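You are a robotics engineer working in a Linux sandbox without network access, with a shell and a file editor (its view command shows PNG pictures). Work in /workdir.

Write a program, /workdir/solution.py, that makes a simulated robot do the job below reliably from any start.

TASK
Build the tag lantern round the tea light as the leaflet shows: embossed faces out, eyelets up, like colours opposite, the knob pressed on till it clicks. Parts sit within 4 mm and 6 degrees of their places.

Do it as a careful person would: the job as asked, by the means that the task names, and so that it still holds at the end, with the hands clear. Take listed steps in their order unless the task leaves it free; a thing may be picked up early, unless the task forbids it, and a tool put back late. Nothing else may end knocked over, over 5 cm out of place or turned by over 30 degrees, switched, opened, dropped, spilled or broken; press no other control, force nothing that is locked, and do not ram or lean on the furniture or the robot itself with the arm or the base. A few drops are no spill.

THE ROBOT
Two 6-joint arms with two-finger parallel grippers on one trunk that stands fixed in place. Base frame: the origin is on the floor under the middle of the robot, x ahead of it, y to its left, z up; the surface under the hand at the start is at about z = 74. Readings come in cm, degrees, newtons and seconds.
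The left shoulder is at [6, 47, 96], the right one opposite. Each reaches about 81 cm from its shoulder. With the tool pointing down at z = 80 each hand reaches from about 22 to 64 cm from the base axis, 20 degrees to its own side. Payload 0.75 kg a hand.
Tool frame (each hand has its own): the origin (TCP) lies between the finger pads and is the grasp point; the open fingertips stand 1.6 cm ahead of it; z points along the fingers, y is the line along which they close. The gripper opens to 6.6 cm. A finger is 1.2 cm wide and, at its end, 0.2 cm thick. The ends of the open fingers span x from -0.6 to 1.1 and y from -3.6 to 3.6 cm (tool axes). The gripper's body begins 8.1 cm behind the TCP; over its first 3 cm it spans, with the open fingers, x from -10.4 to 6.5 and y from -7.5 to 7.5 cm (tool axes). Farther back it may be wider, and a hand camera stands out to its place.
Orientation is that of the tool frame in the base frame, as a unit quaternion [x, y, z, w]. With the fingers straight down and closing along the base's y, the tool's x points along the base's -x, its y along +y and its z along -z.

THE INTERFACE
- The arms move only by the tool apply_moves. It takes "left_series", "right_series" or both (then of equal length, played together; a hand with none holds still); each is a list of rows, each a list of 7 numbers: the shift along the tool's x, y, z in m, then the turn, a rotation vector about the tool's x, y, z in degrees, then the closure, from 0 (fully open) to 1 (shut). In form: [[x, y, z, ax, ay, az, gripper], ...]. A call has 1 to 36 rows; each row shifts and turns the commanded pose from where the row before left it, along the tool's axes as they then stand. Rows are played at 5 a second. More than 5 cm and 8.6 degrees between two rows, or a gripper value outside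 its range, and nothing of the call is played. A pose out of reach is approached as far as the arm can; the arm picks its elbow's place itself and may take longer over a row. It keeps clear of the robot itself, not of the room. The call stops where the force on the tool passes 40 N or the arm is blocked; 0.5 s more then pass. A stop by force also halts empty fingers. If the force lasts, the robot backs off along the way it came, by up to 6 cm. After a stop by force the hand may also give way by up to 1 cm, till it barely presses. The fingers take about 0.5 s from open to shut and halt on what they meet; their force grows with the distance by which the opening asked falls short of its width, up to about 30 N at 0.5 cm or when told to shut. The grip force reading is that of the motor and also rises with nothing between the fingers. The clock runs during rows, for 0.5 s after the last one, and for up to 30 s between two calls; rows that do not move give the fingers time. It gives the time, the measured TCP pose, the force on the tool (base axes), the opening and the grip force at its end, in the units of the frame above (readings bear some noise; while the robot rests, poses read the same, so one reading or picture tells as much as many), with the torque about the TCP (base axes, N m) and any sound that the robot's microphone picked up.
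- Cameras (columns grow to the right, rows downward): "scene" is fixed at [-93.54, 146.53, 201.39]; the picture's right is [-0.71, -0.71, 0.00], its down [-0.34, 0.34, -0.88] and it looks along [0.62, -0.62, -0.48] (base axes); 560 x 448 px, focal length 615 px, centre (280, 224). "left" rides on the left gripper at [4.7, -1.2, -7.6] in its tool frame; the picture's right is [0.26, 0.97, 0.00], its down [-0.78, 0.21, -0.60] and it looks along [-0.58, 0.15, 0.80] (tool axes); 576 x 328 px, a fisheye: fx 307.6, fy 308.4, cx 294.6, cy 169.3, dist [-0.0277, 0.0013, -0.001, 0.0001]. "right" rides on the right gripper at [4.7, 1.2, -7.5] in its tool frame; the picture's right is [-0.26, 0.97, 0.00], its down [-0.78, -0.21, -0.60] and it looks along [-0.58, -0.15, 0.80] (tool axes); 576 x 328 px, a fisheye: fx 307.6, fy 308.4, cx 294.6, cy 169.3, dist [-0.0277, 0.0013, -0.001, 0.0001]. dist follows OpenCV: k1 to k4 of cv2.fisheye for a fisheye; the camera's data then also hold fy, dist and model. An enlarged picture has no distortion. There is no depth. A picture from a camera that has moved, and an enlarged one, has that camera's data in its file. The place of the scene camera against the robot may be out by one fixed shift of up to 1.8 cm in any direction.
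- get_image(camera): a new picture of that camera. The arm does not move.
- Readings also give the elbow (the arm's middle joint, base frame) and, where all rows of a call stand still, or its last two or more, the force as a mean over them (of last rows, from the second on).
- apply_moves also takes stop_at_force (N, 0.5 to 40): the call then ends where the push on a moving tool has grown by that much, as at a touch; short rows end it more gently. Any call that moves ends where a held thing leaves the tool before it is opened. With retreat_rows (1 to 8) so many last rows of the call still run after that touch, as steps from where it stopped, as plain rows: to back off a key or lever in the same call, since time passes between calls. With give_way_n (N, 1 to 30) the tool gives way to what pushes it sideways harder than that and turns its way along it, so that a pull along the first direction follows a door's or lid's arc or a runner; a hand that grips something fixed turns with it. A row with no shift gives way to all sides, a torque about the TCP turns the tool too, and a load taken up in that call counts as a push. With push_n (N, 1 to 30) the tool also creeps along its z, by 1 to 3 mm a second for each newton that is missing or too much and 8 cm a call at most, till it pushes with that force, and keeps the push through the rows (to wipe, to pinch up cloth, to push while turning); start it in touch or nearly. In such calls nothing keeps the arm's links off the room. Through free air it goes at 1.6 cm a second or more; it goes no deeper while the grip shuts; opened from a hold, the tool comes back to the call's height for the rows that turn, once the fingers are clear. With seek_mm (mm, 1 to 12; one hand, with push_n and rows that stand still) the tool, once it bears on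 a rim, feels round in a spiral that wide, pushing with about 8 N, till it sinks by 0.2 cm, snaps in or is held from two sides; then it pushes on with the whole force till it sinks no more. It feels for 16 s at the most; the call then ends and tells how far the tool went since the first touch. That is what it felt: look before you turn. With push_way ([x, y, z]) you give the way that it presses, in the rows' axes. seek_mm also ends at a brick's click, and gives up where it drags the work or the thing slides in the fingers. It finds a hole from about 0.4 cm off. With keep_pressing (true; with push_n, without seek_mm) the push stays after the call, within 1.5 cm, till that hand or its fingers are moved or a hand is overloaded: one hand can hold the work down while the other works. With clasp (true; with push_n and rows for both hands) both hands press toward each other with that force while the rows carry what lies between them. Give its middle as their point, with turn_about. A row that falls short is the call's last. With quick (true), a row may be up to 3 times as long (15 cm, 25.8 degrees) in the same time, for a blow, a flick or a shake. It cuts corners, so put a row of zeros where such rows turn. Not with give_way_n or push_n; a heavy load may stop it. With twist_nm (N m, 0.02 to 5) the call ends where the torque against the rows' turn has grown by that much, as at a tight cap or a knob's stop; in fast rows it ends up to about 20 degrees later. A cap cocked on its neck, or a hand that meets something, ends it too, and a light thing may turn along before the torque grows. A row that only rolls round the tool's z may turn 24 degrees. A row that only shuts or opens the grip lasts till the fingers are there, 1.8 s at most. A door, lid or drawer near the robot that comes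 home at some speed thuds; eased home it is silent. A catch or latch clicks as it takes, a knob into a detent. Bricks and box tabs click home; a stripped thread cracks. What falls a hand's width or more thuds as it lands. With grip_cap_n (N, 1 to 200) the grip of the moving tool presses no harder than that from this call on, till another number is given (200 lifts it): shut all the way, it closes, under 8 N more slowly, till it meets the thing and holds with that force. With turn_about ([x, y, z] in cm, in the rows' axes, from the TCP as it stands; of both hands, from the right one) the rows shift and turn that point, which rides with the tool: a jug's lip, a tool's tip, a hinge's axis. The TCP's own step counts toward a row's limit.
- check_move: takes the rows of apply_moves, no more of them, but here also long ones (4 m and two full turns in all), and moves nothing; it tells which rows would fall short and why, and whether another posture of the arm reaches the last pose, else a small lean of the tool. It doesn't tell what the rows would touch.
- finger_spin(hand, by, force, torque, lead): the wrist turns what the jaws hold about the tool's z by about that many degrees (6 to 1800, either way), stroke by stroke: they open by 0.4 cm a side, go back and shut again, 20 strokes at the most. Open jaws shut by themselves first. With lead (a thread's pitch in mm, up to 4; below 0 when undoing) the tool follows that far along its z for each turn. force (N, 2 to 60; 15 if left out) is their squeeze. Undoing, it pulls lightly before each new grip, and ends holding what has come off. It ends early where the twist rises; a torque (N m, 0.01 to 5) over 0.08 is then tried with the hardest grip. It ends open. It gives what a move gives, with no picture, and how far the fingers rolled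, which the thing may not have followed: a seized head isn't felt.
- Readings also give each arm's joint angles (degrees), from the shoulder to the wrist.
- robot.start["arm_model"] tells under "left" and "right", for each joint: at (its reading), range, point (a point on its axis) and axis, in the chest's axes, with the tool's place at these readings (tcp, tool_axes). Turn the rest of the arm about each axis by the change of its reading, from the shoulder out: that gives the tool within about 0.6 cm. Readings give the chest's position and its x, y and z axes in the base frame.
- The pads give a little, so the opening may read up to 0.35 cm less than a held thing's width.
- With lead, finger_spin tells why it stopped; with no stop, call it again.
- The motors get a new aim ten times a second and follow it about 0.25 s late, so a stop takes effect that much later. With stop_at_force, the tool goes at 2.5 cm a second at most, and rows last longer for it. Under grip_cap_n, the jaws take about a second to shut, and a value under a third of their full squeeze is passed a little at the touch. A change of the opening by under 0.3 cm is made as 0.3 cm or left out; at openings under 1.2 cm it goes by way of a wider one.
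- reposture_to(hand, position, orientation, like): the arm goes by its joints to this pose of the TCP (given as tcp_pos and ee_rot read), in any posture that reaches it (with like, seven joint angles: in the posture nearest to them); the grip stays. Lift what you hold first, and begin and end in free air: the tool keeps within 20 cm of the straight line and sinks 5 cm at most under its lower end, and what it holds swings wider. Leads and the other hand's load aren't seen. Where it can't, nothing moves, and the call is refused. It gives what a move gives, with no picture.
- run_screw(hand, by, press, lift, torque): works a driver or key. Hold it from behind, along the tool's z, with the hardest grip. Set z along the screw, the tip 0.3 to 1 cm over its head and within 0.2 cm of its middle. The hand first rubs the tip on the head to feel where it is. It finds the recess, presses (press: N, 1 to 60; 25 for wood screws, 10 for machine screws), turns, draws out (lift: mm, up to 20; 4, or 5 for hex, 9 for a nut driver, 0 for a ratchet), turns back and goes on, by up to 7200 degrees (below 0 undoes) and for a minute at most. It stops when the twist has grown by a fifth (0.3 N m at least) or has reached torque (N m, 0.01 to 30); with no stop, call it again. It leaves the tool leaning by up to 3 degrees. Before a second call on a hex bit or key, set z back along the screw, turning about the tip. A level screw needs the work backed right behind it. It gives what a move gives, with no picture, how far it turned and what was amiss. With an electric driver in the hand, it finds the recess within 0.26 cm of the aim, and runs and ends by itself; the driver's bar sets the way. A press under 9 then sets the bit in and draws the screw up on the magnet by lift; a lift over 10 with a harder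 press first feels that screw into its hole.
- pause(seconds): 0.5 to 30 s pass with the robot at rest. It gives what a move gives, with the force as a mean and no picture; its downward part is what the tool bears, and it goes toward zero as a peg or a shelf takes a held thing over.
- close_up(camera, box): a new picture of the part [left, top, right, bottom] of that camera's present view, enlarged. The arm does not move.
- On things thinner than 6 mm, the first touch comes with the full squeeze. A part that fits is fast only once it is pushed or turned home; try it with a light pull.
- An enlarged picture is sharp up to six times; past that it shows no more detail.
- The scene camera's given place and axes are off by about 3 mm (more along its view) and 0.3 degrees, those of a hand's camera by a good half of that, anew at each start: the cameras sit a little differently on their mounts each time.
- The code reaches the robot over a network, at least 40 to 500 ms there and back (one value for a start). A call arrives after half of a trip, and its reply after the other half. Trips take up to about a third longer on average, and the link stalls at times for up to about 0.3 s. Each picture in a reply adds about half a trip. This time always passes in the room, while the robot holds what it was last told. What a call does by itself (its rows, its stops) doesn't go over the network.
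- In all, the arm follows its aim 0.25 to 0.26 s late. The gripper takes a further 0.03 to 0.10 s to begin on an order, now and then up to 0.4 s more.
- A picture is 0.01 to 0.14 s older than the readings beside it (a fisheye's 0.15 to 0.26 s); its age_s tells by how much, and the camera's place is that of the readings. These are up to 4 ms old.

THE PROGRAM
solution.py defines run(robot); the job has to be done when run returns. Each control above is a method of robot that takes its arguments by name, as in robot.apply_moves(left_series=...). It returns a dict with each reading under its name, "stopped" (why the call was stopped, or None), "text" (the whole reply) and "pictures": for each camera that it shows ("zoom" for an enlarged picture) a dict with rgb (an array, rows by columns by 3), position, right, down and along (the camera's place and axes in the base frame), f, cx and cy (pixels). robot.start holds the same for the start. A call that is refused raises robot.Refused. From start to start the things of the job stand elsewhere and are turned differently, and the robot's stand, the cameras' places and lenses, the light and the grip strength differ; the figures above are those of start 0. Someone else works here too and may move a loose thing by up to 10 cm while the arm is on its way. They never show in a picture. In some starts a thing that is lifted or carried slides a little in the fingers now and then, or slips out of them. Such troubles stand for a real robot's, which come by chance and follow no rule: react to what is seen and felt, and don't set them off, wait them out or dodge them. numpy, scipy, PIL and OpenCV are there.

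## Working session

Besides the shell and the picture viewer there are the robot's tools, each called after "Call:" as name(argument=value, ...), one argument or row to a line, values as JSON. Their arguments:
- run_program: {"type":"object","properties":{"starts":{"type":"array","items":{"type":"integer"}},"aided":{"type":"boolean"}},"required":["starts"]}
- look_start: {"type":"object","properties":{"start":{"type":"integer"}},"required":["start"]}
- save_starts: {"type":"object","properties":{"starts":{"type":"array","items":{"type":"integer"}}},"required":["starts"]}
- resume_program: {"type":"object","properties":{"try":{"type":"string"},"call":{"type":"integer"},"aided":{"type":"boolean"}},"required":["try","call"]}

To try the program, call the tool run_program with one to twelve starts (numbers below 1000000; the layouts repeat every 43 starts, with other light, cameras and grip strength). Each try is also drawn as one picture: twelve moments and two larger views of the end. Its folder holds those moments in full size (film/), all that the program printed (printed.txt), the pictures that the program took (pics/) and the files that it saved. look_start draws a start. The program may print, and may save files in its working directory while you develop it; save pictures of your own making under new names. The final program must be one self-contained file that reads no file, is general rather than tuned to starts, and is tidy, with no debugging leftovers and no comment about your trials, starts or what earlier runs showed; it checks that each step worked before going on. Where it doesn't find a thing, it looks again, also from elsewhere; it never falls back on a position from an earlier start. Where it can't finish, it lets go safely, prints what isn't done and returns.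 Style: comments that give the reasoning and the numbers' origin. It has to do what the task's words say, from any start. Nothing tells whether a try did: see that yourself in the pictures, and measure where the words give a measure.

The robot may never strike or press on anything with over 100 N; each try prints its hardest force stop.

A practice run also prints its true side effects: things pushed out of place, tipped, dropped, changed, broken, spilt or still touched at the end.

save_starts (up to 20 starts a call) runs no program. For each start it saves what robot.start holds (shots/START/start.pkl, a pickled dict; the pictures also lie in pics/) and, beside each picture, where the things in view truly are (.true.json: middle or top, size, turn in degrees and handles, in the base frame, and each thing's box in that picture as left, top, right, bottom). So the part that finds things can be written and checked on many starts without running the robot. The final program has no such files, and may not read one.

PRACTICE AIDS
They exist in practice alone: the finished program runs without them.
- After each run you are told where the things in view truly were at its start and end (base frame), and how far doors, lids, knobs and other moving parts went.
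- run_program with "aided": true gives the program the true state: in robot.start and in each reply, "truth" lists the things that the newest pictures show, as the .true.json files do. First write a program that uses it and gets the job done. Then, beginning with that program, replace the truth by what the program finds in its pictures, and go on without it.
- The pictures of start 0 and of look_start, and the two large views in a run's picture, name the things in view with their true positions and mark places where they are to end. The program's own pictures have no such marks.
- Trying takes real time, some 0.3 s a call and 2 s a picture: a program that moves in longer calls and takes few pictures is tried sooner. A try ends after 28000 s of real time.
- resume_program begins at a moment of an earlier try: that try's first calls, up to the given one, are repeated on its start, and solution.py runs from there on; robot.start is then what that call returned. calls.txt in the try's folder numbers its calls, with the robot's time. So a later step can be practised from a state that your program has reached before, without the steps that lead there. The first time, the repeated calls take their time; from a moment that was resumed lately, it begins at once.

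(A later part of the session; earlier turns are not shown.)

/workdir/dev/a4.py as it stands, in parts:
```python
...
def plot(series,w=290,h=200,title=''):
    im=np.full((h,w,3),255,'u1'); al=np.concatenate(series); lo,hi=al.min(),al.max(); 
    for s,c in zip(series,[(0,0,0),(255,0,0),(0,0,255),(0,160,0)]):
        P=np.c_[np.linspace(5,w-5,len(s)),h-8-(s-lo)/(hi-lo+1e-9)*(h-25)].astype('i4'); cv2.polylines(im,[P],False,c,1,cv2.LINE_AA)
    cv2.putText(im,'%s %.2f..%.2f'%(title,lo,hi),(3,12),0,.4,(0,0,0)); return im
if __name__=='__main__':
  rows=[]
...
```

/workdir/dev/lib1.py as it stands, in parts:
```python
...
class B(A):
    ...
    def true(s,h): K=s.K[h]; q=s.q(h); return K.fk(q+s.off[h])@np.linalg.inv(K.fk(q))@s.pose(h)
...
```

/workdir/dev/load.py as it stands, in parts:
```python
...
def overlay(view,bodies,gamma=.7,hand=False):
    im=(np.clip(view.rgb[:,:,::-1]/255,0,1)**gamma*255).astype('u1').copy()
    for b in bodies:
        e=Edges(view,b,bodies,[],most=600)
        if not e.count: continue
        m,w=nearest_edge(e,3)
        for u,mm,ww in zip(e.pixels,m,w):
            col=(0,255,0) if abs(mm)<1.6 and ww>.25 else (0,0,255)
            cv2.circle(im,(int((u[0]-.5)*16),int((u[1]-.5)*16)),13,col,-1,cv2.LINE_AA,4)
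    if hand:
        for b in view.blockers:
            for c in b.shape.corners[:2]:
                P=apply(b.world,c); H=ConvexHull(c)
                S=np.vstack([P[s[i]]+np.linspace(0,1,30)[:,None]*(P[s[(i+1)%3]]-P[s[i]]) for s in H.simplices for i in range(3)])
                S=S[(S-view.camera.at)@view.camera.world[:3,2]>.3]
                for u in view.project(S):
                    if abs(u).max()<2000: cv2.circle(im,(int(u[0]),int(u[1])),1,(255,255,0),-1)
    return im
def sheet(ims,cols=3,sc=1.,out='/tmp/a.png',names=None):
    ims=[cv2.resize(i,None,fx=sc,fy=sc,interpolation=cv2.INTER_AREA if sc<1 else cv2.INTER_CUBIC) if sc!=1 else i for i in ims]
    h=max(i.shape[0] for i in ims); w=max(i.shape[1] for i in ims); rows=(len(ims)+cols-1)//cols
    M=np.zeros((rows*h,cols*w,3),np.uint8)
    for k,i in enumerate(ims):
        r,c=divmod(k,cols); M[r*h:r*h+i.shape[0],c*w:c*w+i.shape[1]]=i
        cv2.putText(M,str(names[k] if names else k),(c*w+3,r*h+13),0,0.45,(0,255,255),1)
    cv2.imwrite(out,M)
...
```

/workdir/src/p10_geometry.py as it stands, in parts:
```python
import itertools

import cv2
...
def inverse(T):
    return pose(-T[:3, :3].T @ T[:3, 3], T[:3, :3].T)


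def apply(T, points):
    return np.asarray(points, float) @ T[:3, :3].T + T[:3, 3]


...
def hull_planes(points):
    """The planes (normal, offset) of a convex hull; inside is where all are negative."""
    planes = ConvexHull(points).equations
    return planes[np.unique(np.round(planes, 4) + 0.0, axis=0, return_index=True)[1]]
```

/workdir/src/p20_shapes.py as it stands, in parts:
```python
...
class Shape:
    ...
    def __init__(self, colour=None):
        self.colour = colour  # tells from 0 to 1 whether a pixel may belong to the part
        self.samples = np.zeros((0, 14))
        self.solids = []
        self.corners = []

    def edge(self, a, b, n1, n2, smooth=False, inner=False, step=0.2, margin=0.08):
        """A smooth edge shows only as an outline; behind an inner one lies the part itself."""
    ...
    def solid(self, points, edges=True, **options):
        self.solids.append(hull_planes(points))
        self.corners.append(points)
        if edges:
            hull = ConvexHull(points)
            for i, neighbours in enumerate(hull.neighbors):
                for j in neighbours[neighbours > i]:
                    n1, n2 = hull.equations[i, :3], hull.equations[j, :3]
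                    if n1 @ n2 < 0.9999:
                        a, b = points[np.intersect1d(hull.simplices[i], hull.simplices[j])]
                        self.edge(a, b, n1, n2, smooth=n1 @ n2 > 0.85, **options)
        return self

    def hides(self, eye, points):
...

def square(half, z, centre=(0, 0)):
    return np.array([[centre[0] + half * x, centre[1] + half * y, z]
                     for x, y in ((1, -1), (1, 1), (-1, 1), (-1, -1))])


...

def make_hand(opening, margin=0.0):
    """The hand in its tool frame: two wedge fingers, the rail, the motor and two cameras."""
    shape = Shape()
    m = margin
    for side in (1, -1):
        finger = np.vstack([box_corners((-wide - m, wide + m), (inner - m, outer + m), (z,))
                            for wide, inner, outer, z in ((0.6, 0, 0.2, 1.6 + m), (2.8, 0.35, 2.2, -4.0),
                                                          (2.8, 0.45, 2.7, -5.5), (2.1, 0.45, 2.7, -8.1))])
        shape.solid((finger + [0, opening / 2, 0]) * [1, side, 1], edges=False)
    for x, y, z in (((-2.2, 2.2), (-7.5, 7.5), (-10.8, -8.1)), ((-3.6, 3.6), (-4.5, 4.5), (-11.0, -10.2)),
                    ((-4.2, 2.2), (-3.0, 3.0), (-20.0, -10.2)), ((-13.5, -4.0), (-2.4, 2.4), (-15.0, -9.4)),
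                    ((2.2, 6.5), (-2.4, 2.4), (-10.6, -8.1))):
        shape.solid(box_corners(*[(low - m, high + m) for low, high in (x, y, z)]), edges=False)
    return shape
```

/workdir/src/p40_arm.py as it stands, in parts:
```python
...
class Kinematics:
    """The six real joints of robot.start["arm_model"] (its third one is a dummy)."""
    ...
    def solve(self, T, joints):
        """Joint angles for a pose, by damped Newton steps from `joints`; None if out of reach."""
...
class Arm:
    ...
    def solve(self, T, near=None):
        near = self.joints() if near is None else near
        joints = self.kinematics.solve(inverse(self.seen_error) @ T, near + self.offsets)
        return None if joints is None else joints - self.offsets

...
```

```bash
cd /workdir && cat > dev/a6.py <<'E'
from load import *
def plot(series,w=290,h=200,title=''):
    im=np.full((h,w,3),255,'u1'); al=np.concatenate(series); lo,hi=al.min(),al.max(); 
    for s,c in zip(series,[(0,0,0),(255,0,0),(0,0,255),(0,160,0)]):
        P=np.c_[np.linspace(5,w-5,len(s)),h-8-(s-lo)/(hi-lo+1e-9)*(h-25)].astype('i4'); cv2.polylines(im,[P],False,c,1,cv2.LINE_AA)
    cv2.putText(im,'%s %.2f..%.2f'%(title,lo,hi),(3,12),0,.4,(0,0,0)); return im
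if __name__=='__main__':
    out,Kd=pickle.load(open('runs/012_start10/out.pkl','rb'))
    K=Kinematics.__new__(Kinematics); K.__dict__=Kd
    off=np.array([0.64,0.34,-0.64,-1.91,0.96,0.45])
    Q=np.array([o[1] for o in out]); T=np.array([K.solve(o[3],o[1]+off)-off for o in out])
    D=T-Q
    rows=[np.hstack([plot([D[20*j:20*j+20,i]],title='mv q%d: d%d'%(j,i),w=200,h=130) for i in range(6)]) for j in range(6)]
    cv2.imwrite('/tmp/a.png',np.vstack(rows))
    print(Q[0])
E
python dev/a6.py
```

```text
[ 51.68  21.52  97.66  17.18  37.82 -34.31]
```

View /tmp/a.png

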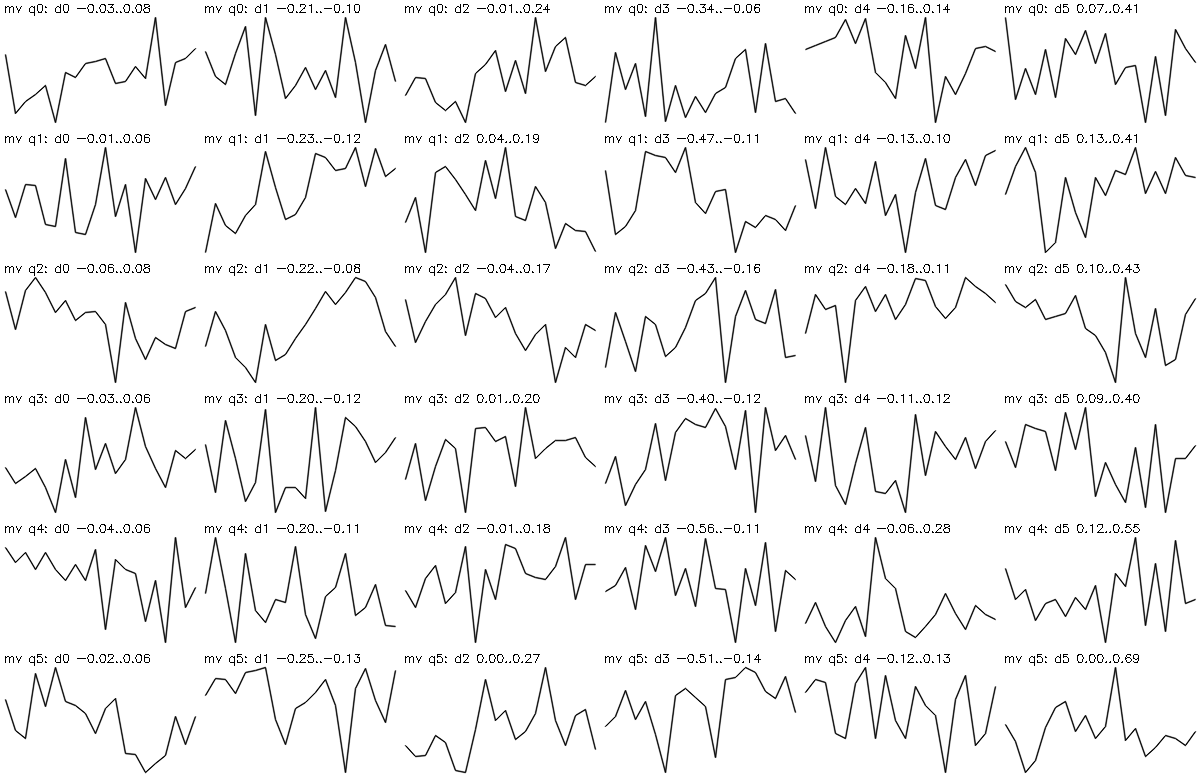

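View /workdir/start0/pics/000_scene.png

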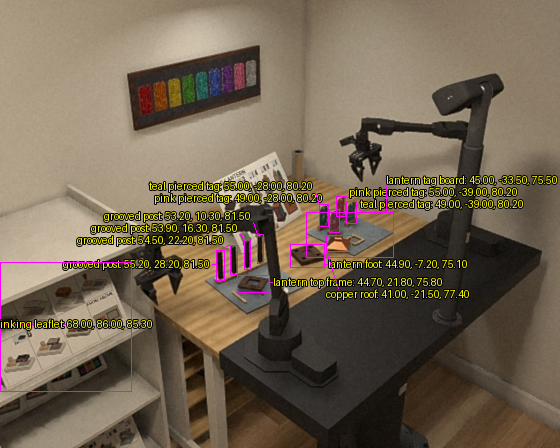

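```bash
cd /workdir && cat > dev/t2.py <<'E'
from load import *
import json
s=pickle.load(open('shots/1/start.pkl','rb'))
for k,v in s['arm_model']['right'].items(): print(k,np.array(v).tolist())
import collections
for n in range(32):
    th={}
    for f in glob.glob(f'shots/{n}/pics/*.true.json'):
        d=json.load(open(f)); d=d if isinstance(d,list) else d.get('things',d)
        for t in d: th[(t['name'],tuple(t.get('centre',[])))]=t
    if n==1: print(list(th.values())[:30])
    def D(name,sh): return [round(float(np.hypot(c[0]-6,c[1]-sh))) for (nm,c) in th if name in nm and 'board' not in nm]
    def P(name): return [(round(c[0]),round(c[1])) for (nm,c) in th if name in nm]
    print(n,'post',sorted(D('post',47)),'tag',sorted(D('pierced',-47)),'foot',P('foot'),'tea',P('tea light'),'frame',P('frame'),'roof',P('roof'),'knob',P('knob'))
E
python dev/t2.py
```

```text
at [27.99, 7.6, 0.0, 86.15, 0.07, 87.38, 27.77]
range [[-175.0, 175.0], [-104.0, 70.0], [0.0, 0.0], [2.0, 178.0], [-175.0, 175.0], [-105.0, 126.0], [-175.0, 175.0]]
point [[6.0, -47.0, -4.8], [6.0, -47.0, 0.0], [6.0, -47.0, 0.0], [14.71, -42.37, 28.95], [32.34, -33.0, 27.64], [41.15, -28.32, 26.99], [40.96, -28.4, 16.52]]
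axis [[0.0, 0.0, 1.0], [-0.4693, 0.883, 0.0], [0.0, 0.0, 0.0], [-0.4693, 0.883, 0.0], [0.8811, 0.4683, -0.0653], [-0.4693, 0.8831, 0.0011], [-0.0178, -0.0082, -0.9998]]
slides [False, False, False, False, False, False, False]
tcp [40.8, -28.48, 7.02]
tool_axes [[-0.9999, -0.0029, 0.017], [-0.003, 1.0, -0.0081], [-0.017, -0.0082, -0.9998]]
0 post [53, 54, 57, 60] tag [44, 47, 50, 53] foot [(45, -7)] tea [(33, 18)] frame [(45, 22)] roof [(41, -22), (52, -34)] knob [(52, -34)]
[{'name': 'lantern foot', 'centre': [50.5, 1.0, 75.1], 'size': [10.0, 10.0, 2.2], 'yaw': -37.0, 'tilt': 0, 'foot_top_z': [74.0, 76.2]}, {'name': 'battery tea light', 'centre': [51.9, 12.1, 76.3], 'size': [3.8, 3.8, 3.6], 'yaw': 124.0, 'tilt': 19, 'foot_top_z': [73.7, 78.9], 'box': [-38, 83, -26, 103]}, {'name': 'grooved post', 'centre': [63.2, 34.3, 81.5], 'size': [1.6, 1.6, 13.4], 'yaw': -96.0, 'tilt': 0, 'foot_top_z': [74.8, 88.2], 'box': [22, 182, 55, 221]}, {'name': 'grooved post', 'centre': [62.6, 28.4, 81.5], 'size': [1.6, 1.6, 13.4], 'yaw': -96.0, 'tilt': 0, 'foot_top_z': [74.8, 88.2]}, {'name': 'grooved post', 'centre': [62.0, 22.4, 81.5], 'size': [1.6, 1.6, 13.4], 'yaw': -96.0, 'tilt': 0, 'foot_top_z': [74.8, 88.2]}, {'name': 'grooved post', 'centre': [61.5, 16.4, 81.5], 'size': [1.6, 1.6, 13.4], 'yaw': -96.0, 'tilt': 0, 'foot_top_z': [74.8, 88.2]}, {'name': 'pink pierced tag', 'centre': [54.0, -23.0, 80.2], 'size': [5.4, 10.8, 0.2], 'yaw': -90.0, 'tilt': 90, 'foot_top_z': [74.8, 85.6]}, {'name': 'teal pierced tag', 'centre': [54.0, -34.0, 80.2], 'size': [5.4, 10.8, 0.2], 'yaw': -90.0, 'tilt': 90, 'foot_top_z': [74.8, 85.6]}, {'name': 'pink pierced tag', 'centre': [60.0, -34.0, 80.2], 'size': [5.4, 10.8, 0.2], 'yaw': -90.0, 'tilt': 90, 'foot_top_z': [74.8, 85.6]}, {'name': 'teal pierced tag',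 'centre': [60.0, -23.0, 80.2], 'size': [5.4, 10.8, 0.2], 'yaw': -90.0, 'tilt': 90, 'foot_top_z': [74.8, 85.6]}, {'name': 'lantern top frame', 'centre': [48.7, 34.2, 76.1], 'size': [9.0, 9.0, 1.0], 'yaw': 45.0, 'tilt': 0, 'foot_top_z': [75.6, 76.6], 'box': [1, 32, 77, 114]}, {'name': 'copper roof', 'centre': [47.6, -16.9, 77.5], 'size': [8.6, 8.6, 5.2], 'yaw': -84.0, 'tilt': 2, 'foot_top_z': [74.7, 80.2]}, {'name': 'roof knob', 'centre': [47.5, -43.1, 75.1], 'size': [2.0, 2.0, 2.2], 'yaw': 136.0, 'tilt': 0, 'foot_top_z': [74.0, 76.2]}, {'name': 'lantern tag board', 'centre': [50.0, -28.5, 75.5], 'size': [26.0, 26.0, 3.0], 'yaw': -90.0, 'tilt': 0, 'foot_top_z': [74.0, 77.0]}]
1 post [59, 60, 61, 63] tag [50, 54, 56, 59] foot [(50, 1)] tea [(52, 12)] frame [(49, 34)] roof [(48, -17), (48, -43)] knob [(48, -43)]
2 post [49, 51, 53, 56] tag [46, 50, 52, 55] foot [(51, 3)] tea [(40, 12)] frame [(47, 30)] roof [(34, -16), (44, -43)] knob [(44, -43)]
3 post [50, 53, 56, 60] tag [45, 50, 51, 55] foot [(50, -7)] tea [(48, 18)] frame [(38, 35)] roof [(31, -33), (41, -32)] knob [(41, -32)]
4 post [52, 54, 56, 58] tag [44, 50, 50, 55] foot [(50, -4)] tea [(34, 13)] frame [(48, 32)] roof [(30, -20), (40, -29)] knob [(40, -29)]
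5 post [58, 60, 63, 66] tag [50, 53, 56, 58] foot [(56, -6)] tea [(50, 10)] frame [(49, 28)] roof [(37, -42), (46, -36)] knob [(46, -36)]
6 post [50, 53, 55, 59] tag [43, 47, 49, 52] foot [(44, -3)] tea [(39, 11)] frame [(45, 26)] roof [(37, -26), (52, -47)] knob [(52, -47)]
7 post [44, 46, 49, 52] tag [40, 45, 46, 50] foot [(35, -2)] tea [(47, 12)] frame [(41, 40)] roof [(34, -16), (35, -29)] knob [(35, -29)]
8 post [49, 51, 54, 57] tag [46, 50, 51, 55] foot [(43, -3)] tea [(57, 17)] frame [(41, 32)] roof [(34, -16), (46, -32)] knob [(46, -32)]
9 post [49, 51, 53, 56] tag [45, 49, 51, 55] foot [(52, -1)] tea [(59, 32)] frame [(43, 38)] roof [(35, -17), (44, -30)] knob [(44, -30)]
10 post [51, 54, 56, 59] tag [45, 49, 51, 55] foot [(39, -4)] tea [(46, 23)] frame [(42, 38)] roof [(34, -32), (42, -48)] knob [(42, -48)]
11 post [52, 54, 56, 59] tag [44, 47, 50, 52] foot [(51, -3)] tea [(48, 18)] frame [(46, 32)] roof [(35, -20), (45, -42)] knob [(45, -42)]
12 post [49, 51, 53, 56] tag [46, 50, 52, 55] foot [(43, 0)] tea [(54, 41)] frame [(42, 37)] roof [(32, -22), (46, -36)] knob [(46, -36)]
13 post [51, 54, 57, 61] tag [43, 47, 49, 52] foot [(52, -8)] tea [(31, 28)] frame [(43, 28)] roof [(33, -33), (40, -41)] knob [(40, -41)]
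14 post [52, 53, 55, 58] tag [45, 50, 51, 55] foot [(45, 0)] tea [(34, 33)] frame [(44, 34)] roof [(31, -34), (42, -40)] knob [(42, -40)]
15 post [51, 53, 55, 58] tag [45, 49, 51, 55] foot [(43, -2)] tea [(48, 22)] frame [(47, 34)] roof [(31, -26), (46, -35)] knob [(46, -35)]
16 post [54, 55, 58, 60] tag [51, 54, 56, 60] foot [(53, -2)] tea [(54, 12)] frame [(47, 34)] roof [(38, -26), (51, -30)] knob [(51, -30)]
17 post [54, 56, 59, 62] tag [43, 46, 49, 52] foot [(53, -3)] tea [(35, 16)] frame [(42, 32)] roof [(37, -46), (44, -36)] knob [(44, -36)]
18 post [54, 55, 56, 58] tag [46, 49, 52, 55] foot [(47, 0)] tea [(58, 35)] frame [(41, 28)] roof [(36, -42), (42, -35)] knob [(42, -35)]
19 post [52, 54, 56, 58] tag [46, 50, 51, 56] foot [(48, 0)] tea [(45, 26)] frame [(43, 37)] roof [(31, -36), (41, -29)] knob [(41, -29)]
20 post [60, 61, 62, 64] tag [49, 52, 55, 57] foot [(45, -3)] tea [(54, 10)] frame [(50, 22)] roof [(35, -45), (45, -37)] knob [(45, -37)]
21 post [50, 53, 55, 59] tag [45, 49, 51, 55] foot [(46, -7)] tea [(46, 24)] frame [(41, 35)] roof [(32, -43), (40, -31)] knob [(40, -31)]
22 post [50, 52, 55, 58] tag [46, 50, 52, 55] foot [(53, -1)] tea [(45, 14)] frame [(46, 29)] roof [(33, -34), (51, -38)] knob [(51, -38)]
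23 post [48, 49, 50, 53] tag [40, 45, 46, 50] foot [(47, -2)] tea [(54, 14)] frame [(38, 38)] roof [(31, -17), (45, -46)] knob [(45, -46)]
24 post [58, 60, 63, 67] tag [49, 50, 55, 56] foot [(53, -4)] tea [(44, 11)] frame [(50, 27)] roof [(37, -25), (48, -38)] knob [(48, -38)]
25 post [54, 55, 56, 59] tag [45, 49, 51, 55] foot [(54, -2)] tea [(34, 21)] frame [(42, 30)] roof [(33, -25), (52, -40)] knob [(52, -40)]
26 post [55, 56, 58, 60] tag [51, 54, 57, 60] foot [(57, -2)] tea [(44, 13)] frame [(49, 32)] roof [(36, -22), (51, -40)] knob [(51, -40)]
27 post [49, 51, 54, 58] tag [42, 47, 48, 52] foot [(40, 0)] tea [(37, 16)] frame [(42, 35)] roof [(32, -14), (48, -43)] knob [(48, -43)]
28 post [49, 51, 53, 56] tag [45, 48, 51, 53] foot [(48, 3)] tea [(44, 22)] frame [(43, 32)] roof [(36, -15), (50, -38)] knob [(50, -38)]
29 post [54, 57, 60, 64] tag [42, 44, 48, 50] foot [(39, -8)] tea [(44, 3)] frame [(41, 27)] roof [(32, -26), (38, -53)] knob [(38, -53)]
30 post [52, 53, 56, 58] tag [45, 50, 51, 55] foot [(47, 0)] tea [(46, 15)] frame [(42, 29)] roof [(30, -34), (48, -43)] knob [(48, -43)]
31 post [52, 53, 54, 55] tag [45, 49, 51, 55] foot [(43, -4)] tea [(33, 15)] frame [(43, 38)] roof [(31, -21), (50, -40)] knob [(50, -40)]
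```

```bash
cd /workdir && python - <<'E'
import re
p='src/p20_shapes.py'; s=open(p).read()
s=s.replace('''        self.solids = []
        self.corners = []
''','''        self.solids = []
        self.corners = np.zeros((0, 3))
        self.dots = np.zeros((0, 3))  # along the solids' edges, for measuring gaps
''')
s=s.replace('''        self.solids.append(hull_planes(points))
        self.corners.append(points)
        if edges:
            hull = ConvexHull(points)
            for i, neighbours in enumerate(hull.neighbors):
                for j in neighbours[neighbours > i]:
                    n1, n2 = hull.equations[i, :3], hull.equations[j, :3]
                    if n1 @ n2 < 0.9999:
                        a, b = points[np.intersect1d(hull.simplices[i], hull.simplices[j])]
                        self.edge(a, b, n1, n2, smooth=n1 @ n2 > 0.85, **options)
        return self
''','''        hull, dots = ConvexHull(points), [self.dots]
        for i, neighbours in enumerate(hull.neighbors):
            for j in neighbours[neighbours > i]:
                n1, n2 = hull.equations[i, :3], hull.equations[j, :3]
                if n1 @ n2 < 0.9999:
                    a, b = points[np.intersect1d(hull.simplices[i], hull.simplices[j])]
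                    dots.append(np.linspace(a, b, min(int(np.linalg.norm(b - a) / 0.7), 24) + 2))
                    if edges:
                        self.edge(a, b, n1, n2, smooth=n1 @ n2 > 0.85, **options)
        dots = np.vstack(dots)
        self.dots = dots[np.unique(np.round(dots / 0.25), axis=0, return_index=True)[1]]
        self.solids.append(hull_planes(points))
        self.corners = np.vstack([self.corners, points])
        self.low, self.high = self.corners.min(0), self.corners.max(0)
        return self

    def distance(self, points, far=6.0):
        """How near the nearest of the points comes (never overstated; below 0 inside)."""
        points = points[((points > self.low - far) & (points < self.high + far)).all(1)]
        if not len(points):
            return far
        return min(far, *((points @ planes[:, :3].T + planes[:, 3]).max(1).min() for planes in self.solids))
''')
s=s.replace('''def square(half''','''def gap_between(shape, T, other, U):
    """The gap between two shapes: where convex solids meet, an edge of one enters the other."""
    across = inverse(U) @ T
    near = other.distance(apply(across, shape.dots))
    return min(near, shape.distance(apply(inverse(across), other.dots)))


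def square(half''',1)
s=s.replace("def make_hand(opening, margin=0.0):","@functools.lru_cache(None)\ndef make_hand(opening, margin=0.0):")
open(p,'w').write(s)
p='src/p10_geometry.py'; s=open(p).read(); s=s.replace("import itertools\n","import functools\nimport itertools\n"); open(p,'w').write(s)
p='dev/load.py'; s=open(p).read()
s=s.replace("for c in b.shape.corners[:2]:","for c in (b.shape.corners[:32],b.shape.corners[32:64]) if len(b.shape.corners)>100 and b.name in('left','right') else ():")
open(p,'w').write(s)
E
cat > dev/t3.py <<'E'
from load import *
import json
for n in range(32):
    th={}
    for f in glob.glob(f'shots/{n}/pics/*.true.json'):
        d=json.load(open(f)); d=d if isinstance(d,list) else d.get('things',d)
        for t in d: th[(t['name'],tuple(t.get('centre',[])))]=t
    tg=np.mean([c for (nm,c) in th if 'pierced' in nm],0); ps=np.mean([c for (nm,c) in th if 'post' in nm and 'board' not in nm],0)
    print(n,tg[:2],ps[:2],[(nm,c,t['size'],t['yaw']) for (nm,c),t in th.items() if 'leaflet' in nm and abs(c[1])<40 or 'board' in nm])
names=set()
for f in glob.glob(f'shots/*/pics/*.true.json'):
    d=json.load(open(f)); d=d if isinstance(d,list) else d.get('things',d)
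    names|={t['name'] for t in d}
print(names)
E
python dev/t3.py
```

```text
0 [ 52.  -33.5] [54.2  19.25] [('lantern tag board', (45.0, -33.5, 75.5), [26.0, 26.0, 3.0], -90.0)]
1 [ 57.  -28.5] [62.33 25.38] [('lantern tag board', (50.0, -28.5, 75.5), [26.0, 26.0, 3.0], -90.0)]
2 [ 52.2 -26.1] [53.5 26.5] [('lantern tag board', (45.2, -26.7, 75.5), [26.0, 26.0, 3.0], -85.0)]
3 [ 52.  -27.5] [56.2  25.38] [('lantern tag board', (45.0, -27.7, 75.5), [26.0, 26.0, 3.0], -88.0), ('lantern post board', (48.0, 23.4, 75.1), [26.0, 26.0, 2.2], -76.0)]
4 [ 51.2  -27.55] [55.92 25.2 ] [('lantern tag board', (44.2, -26.9, 75.5), [26.0, 26.0, 3.0], -95.0), ('lantern post board', (47.5, 25.9, 75.1), [26.0, 26.0, 2.2], -95.0)]
5 [ 57.5 -31. ] [60.9 19.2] [('lantern tag board', (50.5, -31.3, 75.5), [26.0, 26.0, 3.0], -88.0)]
6 [ 50.65 -30.15] [53.5 21.5] [('lantern tag board', (43.7, -30.5, 75.5), [26.0, 26.0, 3.0], -87.0), ('lantern post board', (45.0, 21.5, 75.1), [26.0, 26.0, 2.2], -90.0)]
7 [ 46.05 -26.5 ] [48.5 26.5] [('lantern tag board', (39.1, -27.0, 75.5), [26.0, 26.0, 3.0], -86.0), ('lantern post board', (40.0, 26.5, 75.1), [26.0, 26.0, 2.2], -90.0), ('lantern leaflet', (71.4, -2.6, 87.3), [42.0, 19.3, 26.5], -76.0)]
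8 [ 52.65 -28.1 ] [52.9 23. ] [('lantern post board', (44.4, 23.1, 75.1), [26.0, 26.0, 2.2], -90.0), ('lantern tag board', (45.6, -28.0, 75.5), [26.0, 26.0, 3.0], -90.0)]
9 [ 52.  -28.5] [53.5 26.5] [('lantern tag board', (45.0, -28.5, 75.5), [26.0, 26.0, 3.0], -90.0), ('lantern post board', (45.0, 26.5, 75.1), [26.0, 26.0, 2.2], -90.0)]
10 [ 52.  -28.5] [56.6  25.82] [('lantern tag board', (45.0, -28.5, 75.5), [26.0, 26.0, 3.0], -90.0), ('lantern post board', (48.1, 25.3, 75.1), [26.0, 26.0, 2.2], -86.0), ('lantern leaflet', (76.7, -5.0, 87.3), [42.0, 19.3, 26.5], -92.0)]
11 [ 51.6 -33.2] [54.57 20.77] [('lantern tag board', (44.6, -33.5, 75.5), [26.0, 26.0, 3.0], -88.0), ('lantern post board', (46.1, 21.4, 75.1), [26.0, 26.0, 2.2], -94.0)]
12 [ 51.67 -25.35] [53.5 26.5] [('lantern tag board', (44.7, -25.9, 75.5), [26.0, 26.0, 3.0], -85.0), ('lantern post board', (45.0, 26.5, 75.1), [26.0, 26.0, 2.2], -90.0), ('lantern leaflet', (75.0, 5.5, 87.3), [42.0, 19.3, 26.5], -101.0)]
13 [ 51.35 -33.25] [52.85 17.4 ] [('lantern post board', (44.3, 17.5, 75.1), [26.0, 26.0, 2.2], -91.0), ('lantern tag board', (44.4, -33.2, 75.5), [26.0, 26.0, 3.0], -91.0)]
14 [ 52.5  -28.85] [55.7  25.48] [('lantern tag board', (45.5, -28.4, 75.5), [26.0, 26.0, 3.0], -93.0), ('lantern post board', (47.2, 25.9, 75.1), [26.0, 26.0, 2.2], -93.0)]
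15 [ 52.2 -28.4] [55.4 25.9] [('lantern tag board', (45.2, -28.5, 75.5), [26.0, 26.0, 3.0], -90.0), ('lantern post board', (46.9, 25.9, 75.1), [26.0, 26.0, 2.2], -90.0)]
16 [ 56.85 -26.3 ] [58.5 26.5] [('lantern post board', (50.0, 26.5, 75.1), [26.0, 26.0, 2.2], -90.0), ('lantern tag board', (49.9, -26.8, 75.5), [26.0, 26.0, 3.0], -86.0), ('lantern leaflet', (78.6, 1.3, 87.3), [42.0, 19.3, 26.5], -94.0)]
17 [ 50.7 -32.9] [56.35 19.02] [('lantern tag board', (43.7, -33.0, 75.5), [26.0, 26.0, 3.0], -89.0)]
18 [ 52.18 -27.25] [55.3  21.32] [('lantern tag board', (45.3, -28.1, 75.5), [26.0, 26.0, 3.0], -82.0), ('lantern post board', (47.0, 23.3, 75.1), [26.0, 26.0, 2.2], -103.0)]
19 [ 52.4  -27.15] [56.4 26. ] [('lantern tag board', (45.4, -27.0, 75.5), [26.0, 26.0, 3.0], -91.0)]
20 [ 57.  -33.5] [60.85 19.7 ] [('lantern tag board', (50.0, -33.5, 75.5), [26.0, 26.0, 3.0], -90.0)]
21 [ 52.  -28.5] [55.55 25.9 ] [('lantern tag board', (45.0, -28.5, 75.5), [26.0, 26.0, 3.0], -90.0), ('lantern post board', (47.1, 25.3, 75.1), [26.0, 26.0, 2.2], -86.0)]
22 [ 51.9  -25.48] [54.2 23.9] [('lantern tag board', (44.9, -26.2, 75.5), [26.0, 26.0, 3.0], -84.0), ('lantern post board', (45.7, 23.4, 75.1), [26.0, 26.0, 2.2], -87.0)]
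23 [ 47.  -28.5] [50.1 24.3] [('lantern tag board', (40.0, -28.5, 75.5), [26.0, 26.0, 3.0], -90.0), ('lantern post board', (41.8, 26.1, 75.1), [26.0, 26.0, 2.2], -102.0)]
24 [ 56.17 -32.2 ] [61.75 20.22] [('lantern tag board', (49.4, -33.9, 75.5), [26.0, 26.0, 3.0], -76.0)]
25 [ 52.  -28.5] [56.68 24.35] [('lantern tag board', (45.0, -28.5, 75.5), [26.0, 26.0, 3.0], -90.0), ('lantern post board', (48.3, 25.6, 75.1), [26.0, 26.0, 2.2], -98.0)]
26 [ 57.35 -27.  ] [57.78 23.65] [('lantern tag board', (50.3, -27.4, 75.5), [26.0, 26.0, 3.0], -87.0), ('lantern post board', (49.3, 24.7, 75.1), [26.0, 26.0, 2.2], -97.0)]
27 [ 49.15 -28.2 ] [54.08 25.08] [('lantern tag board', (42.2, -28.3, 75.5), [26.0, 26.0, 3.0], -89.0), ('lantern post board', (45.6, 24.4, 75.1), [26.0, 26.0, 2.2], -86.0)]
28 [ 50.1  -25.65] [53.5 26.5] [('lantern tag board', (43.2, -26.9, 75.5), [26.0, 26.0, 3.0], -79.0), ('lantern post board', (45.0, 26.5, 75.1), [26.0, 26.0, 2.2], -90.0)]
29 [ 50.75 -36.58] [55.82 16.22] [('lantern tag board', (43.8, -37.0, 75.5), [26.0, 26.0, 3.0], -87.0)]
30 [ 51.15 -25.6 ] [56.35 26.4 ] [('lantern tag board', (44.1, -26.0, 75.5), [26.0, 26.0, 3.0], -86.0), ('lantern post board', (47.9, 26.7, 75.1), [26.0, 26.0, 2.2], -91.0), ('lantern leaflet', (75.4, -2.1, 87.3), [42.0, 19.3, 26.5], -85.0)]
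31 [ 52.  -28.5] [53.67 23.62] [('lantern tag board', (45.0, -28.5, 75.5), [26.0, 26.0, 3.0], -90.0), ('lantern post board', (45.6, 26.1, 75.1), [26.0, 26.0, 2.2], -107.0)]
{'lantern tag board', 'battery tea light', 'lantern leaflet', 'copper roof', 'pink pierced tag', 'grooved post', 'teal pierced tag', 'lantern top frame', 'inking leaflet', 'lantern foot', 'roof knob', 'lantern post board'}
```

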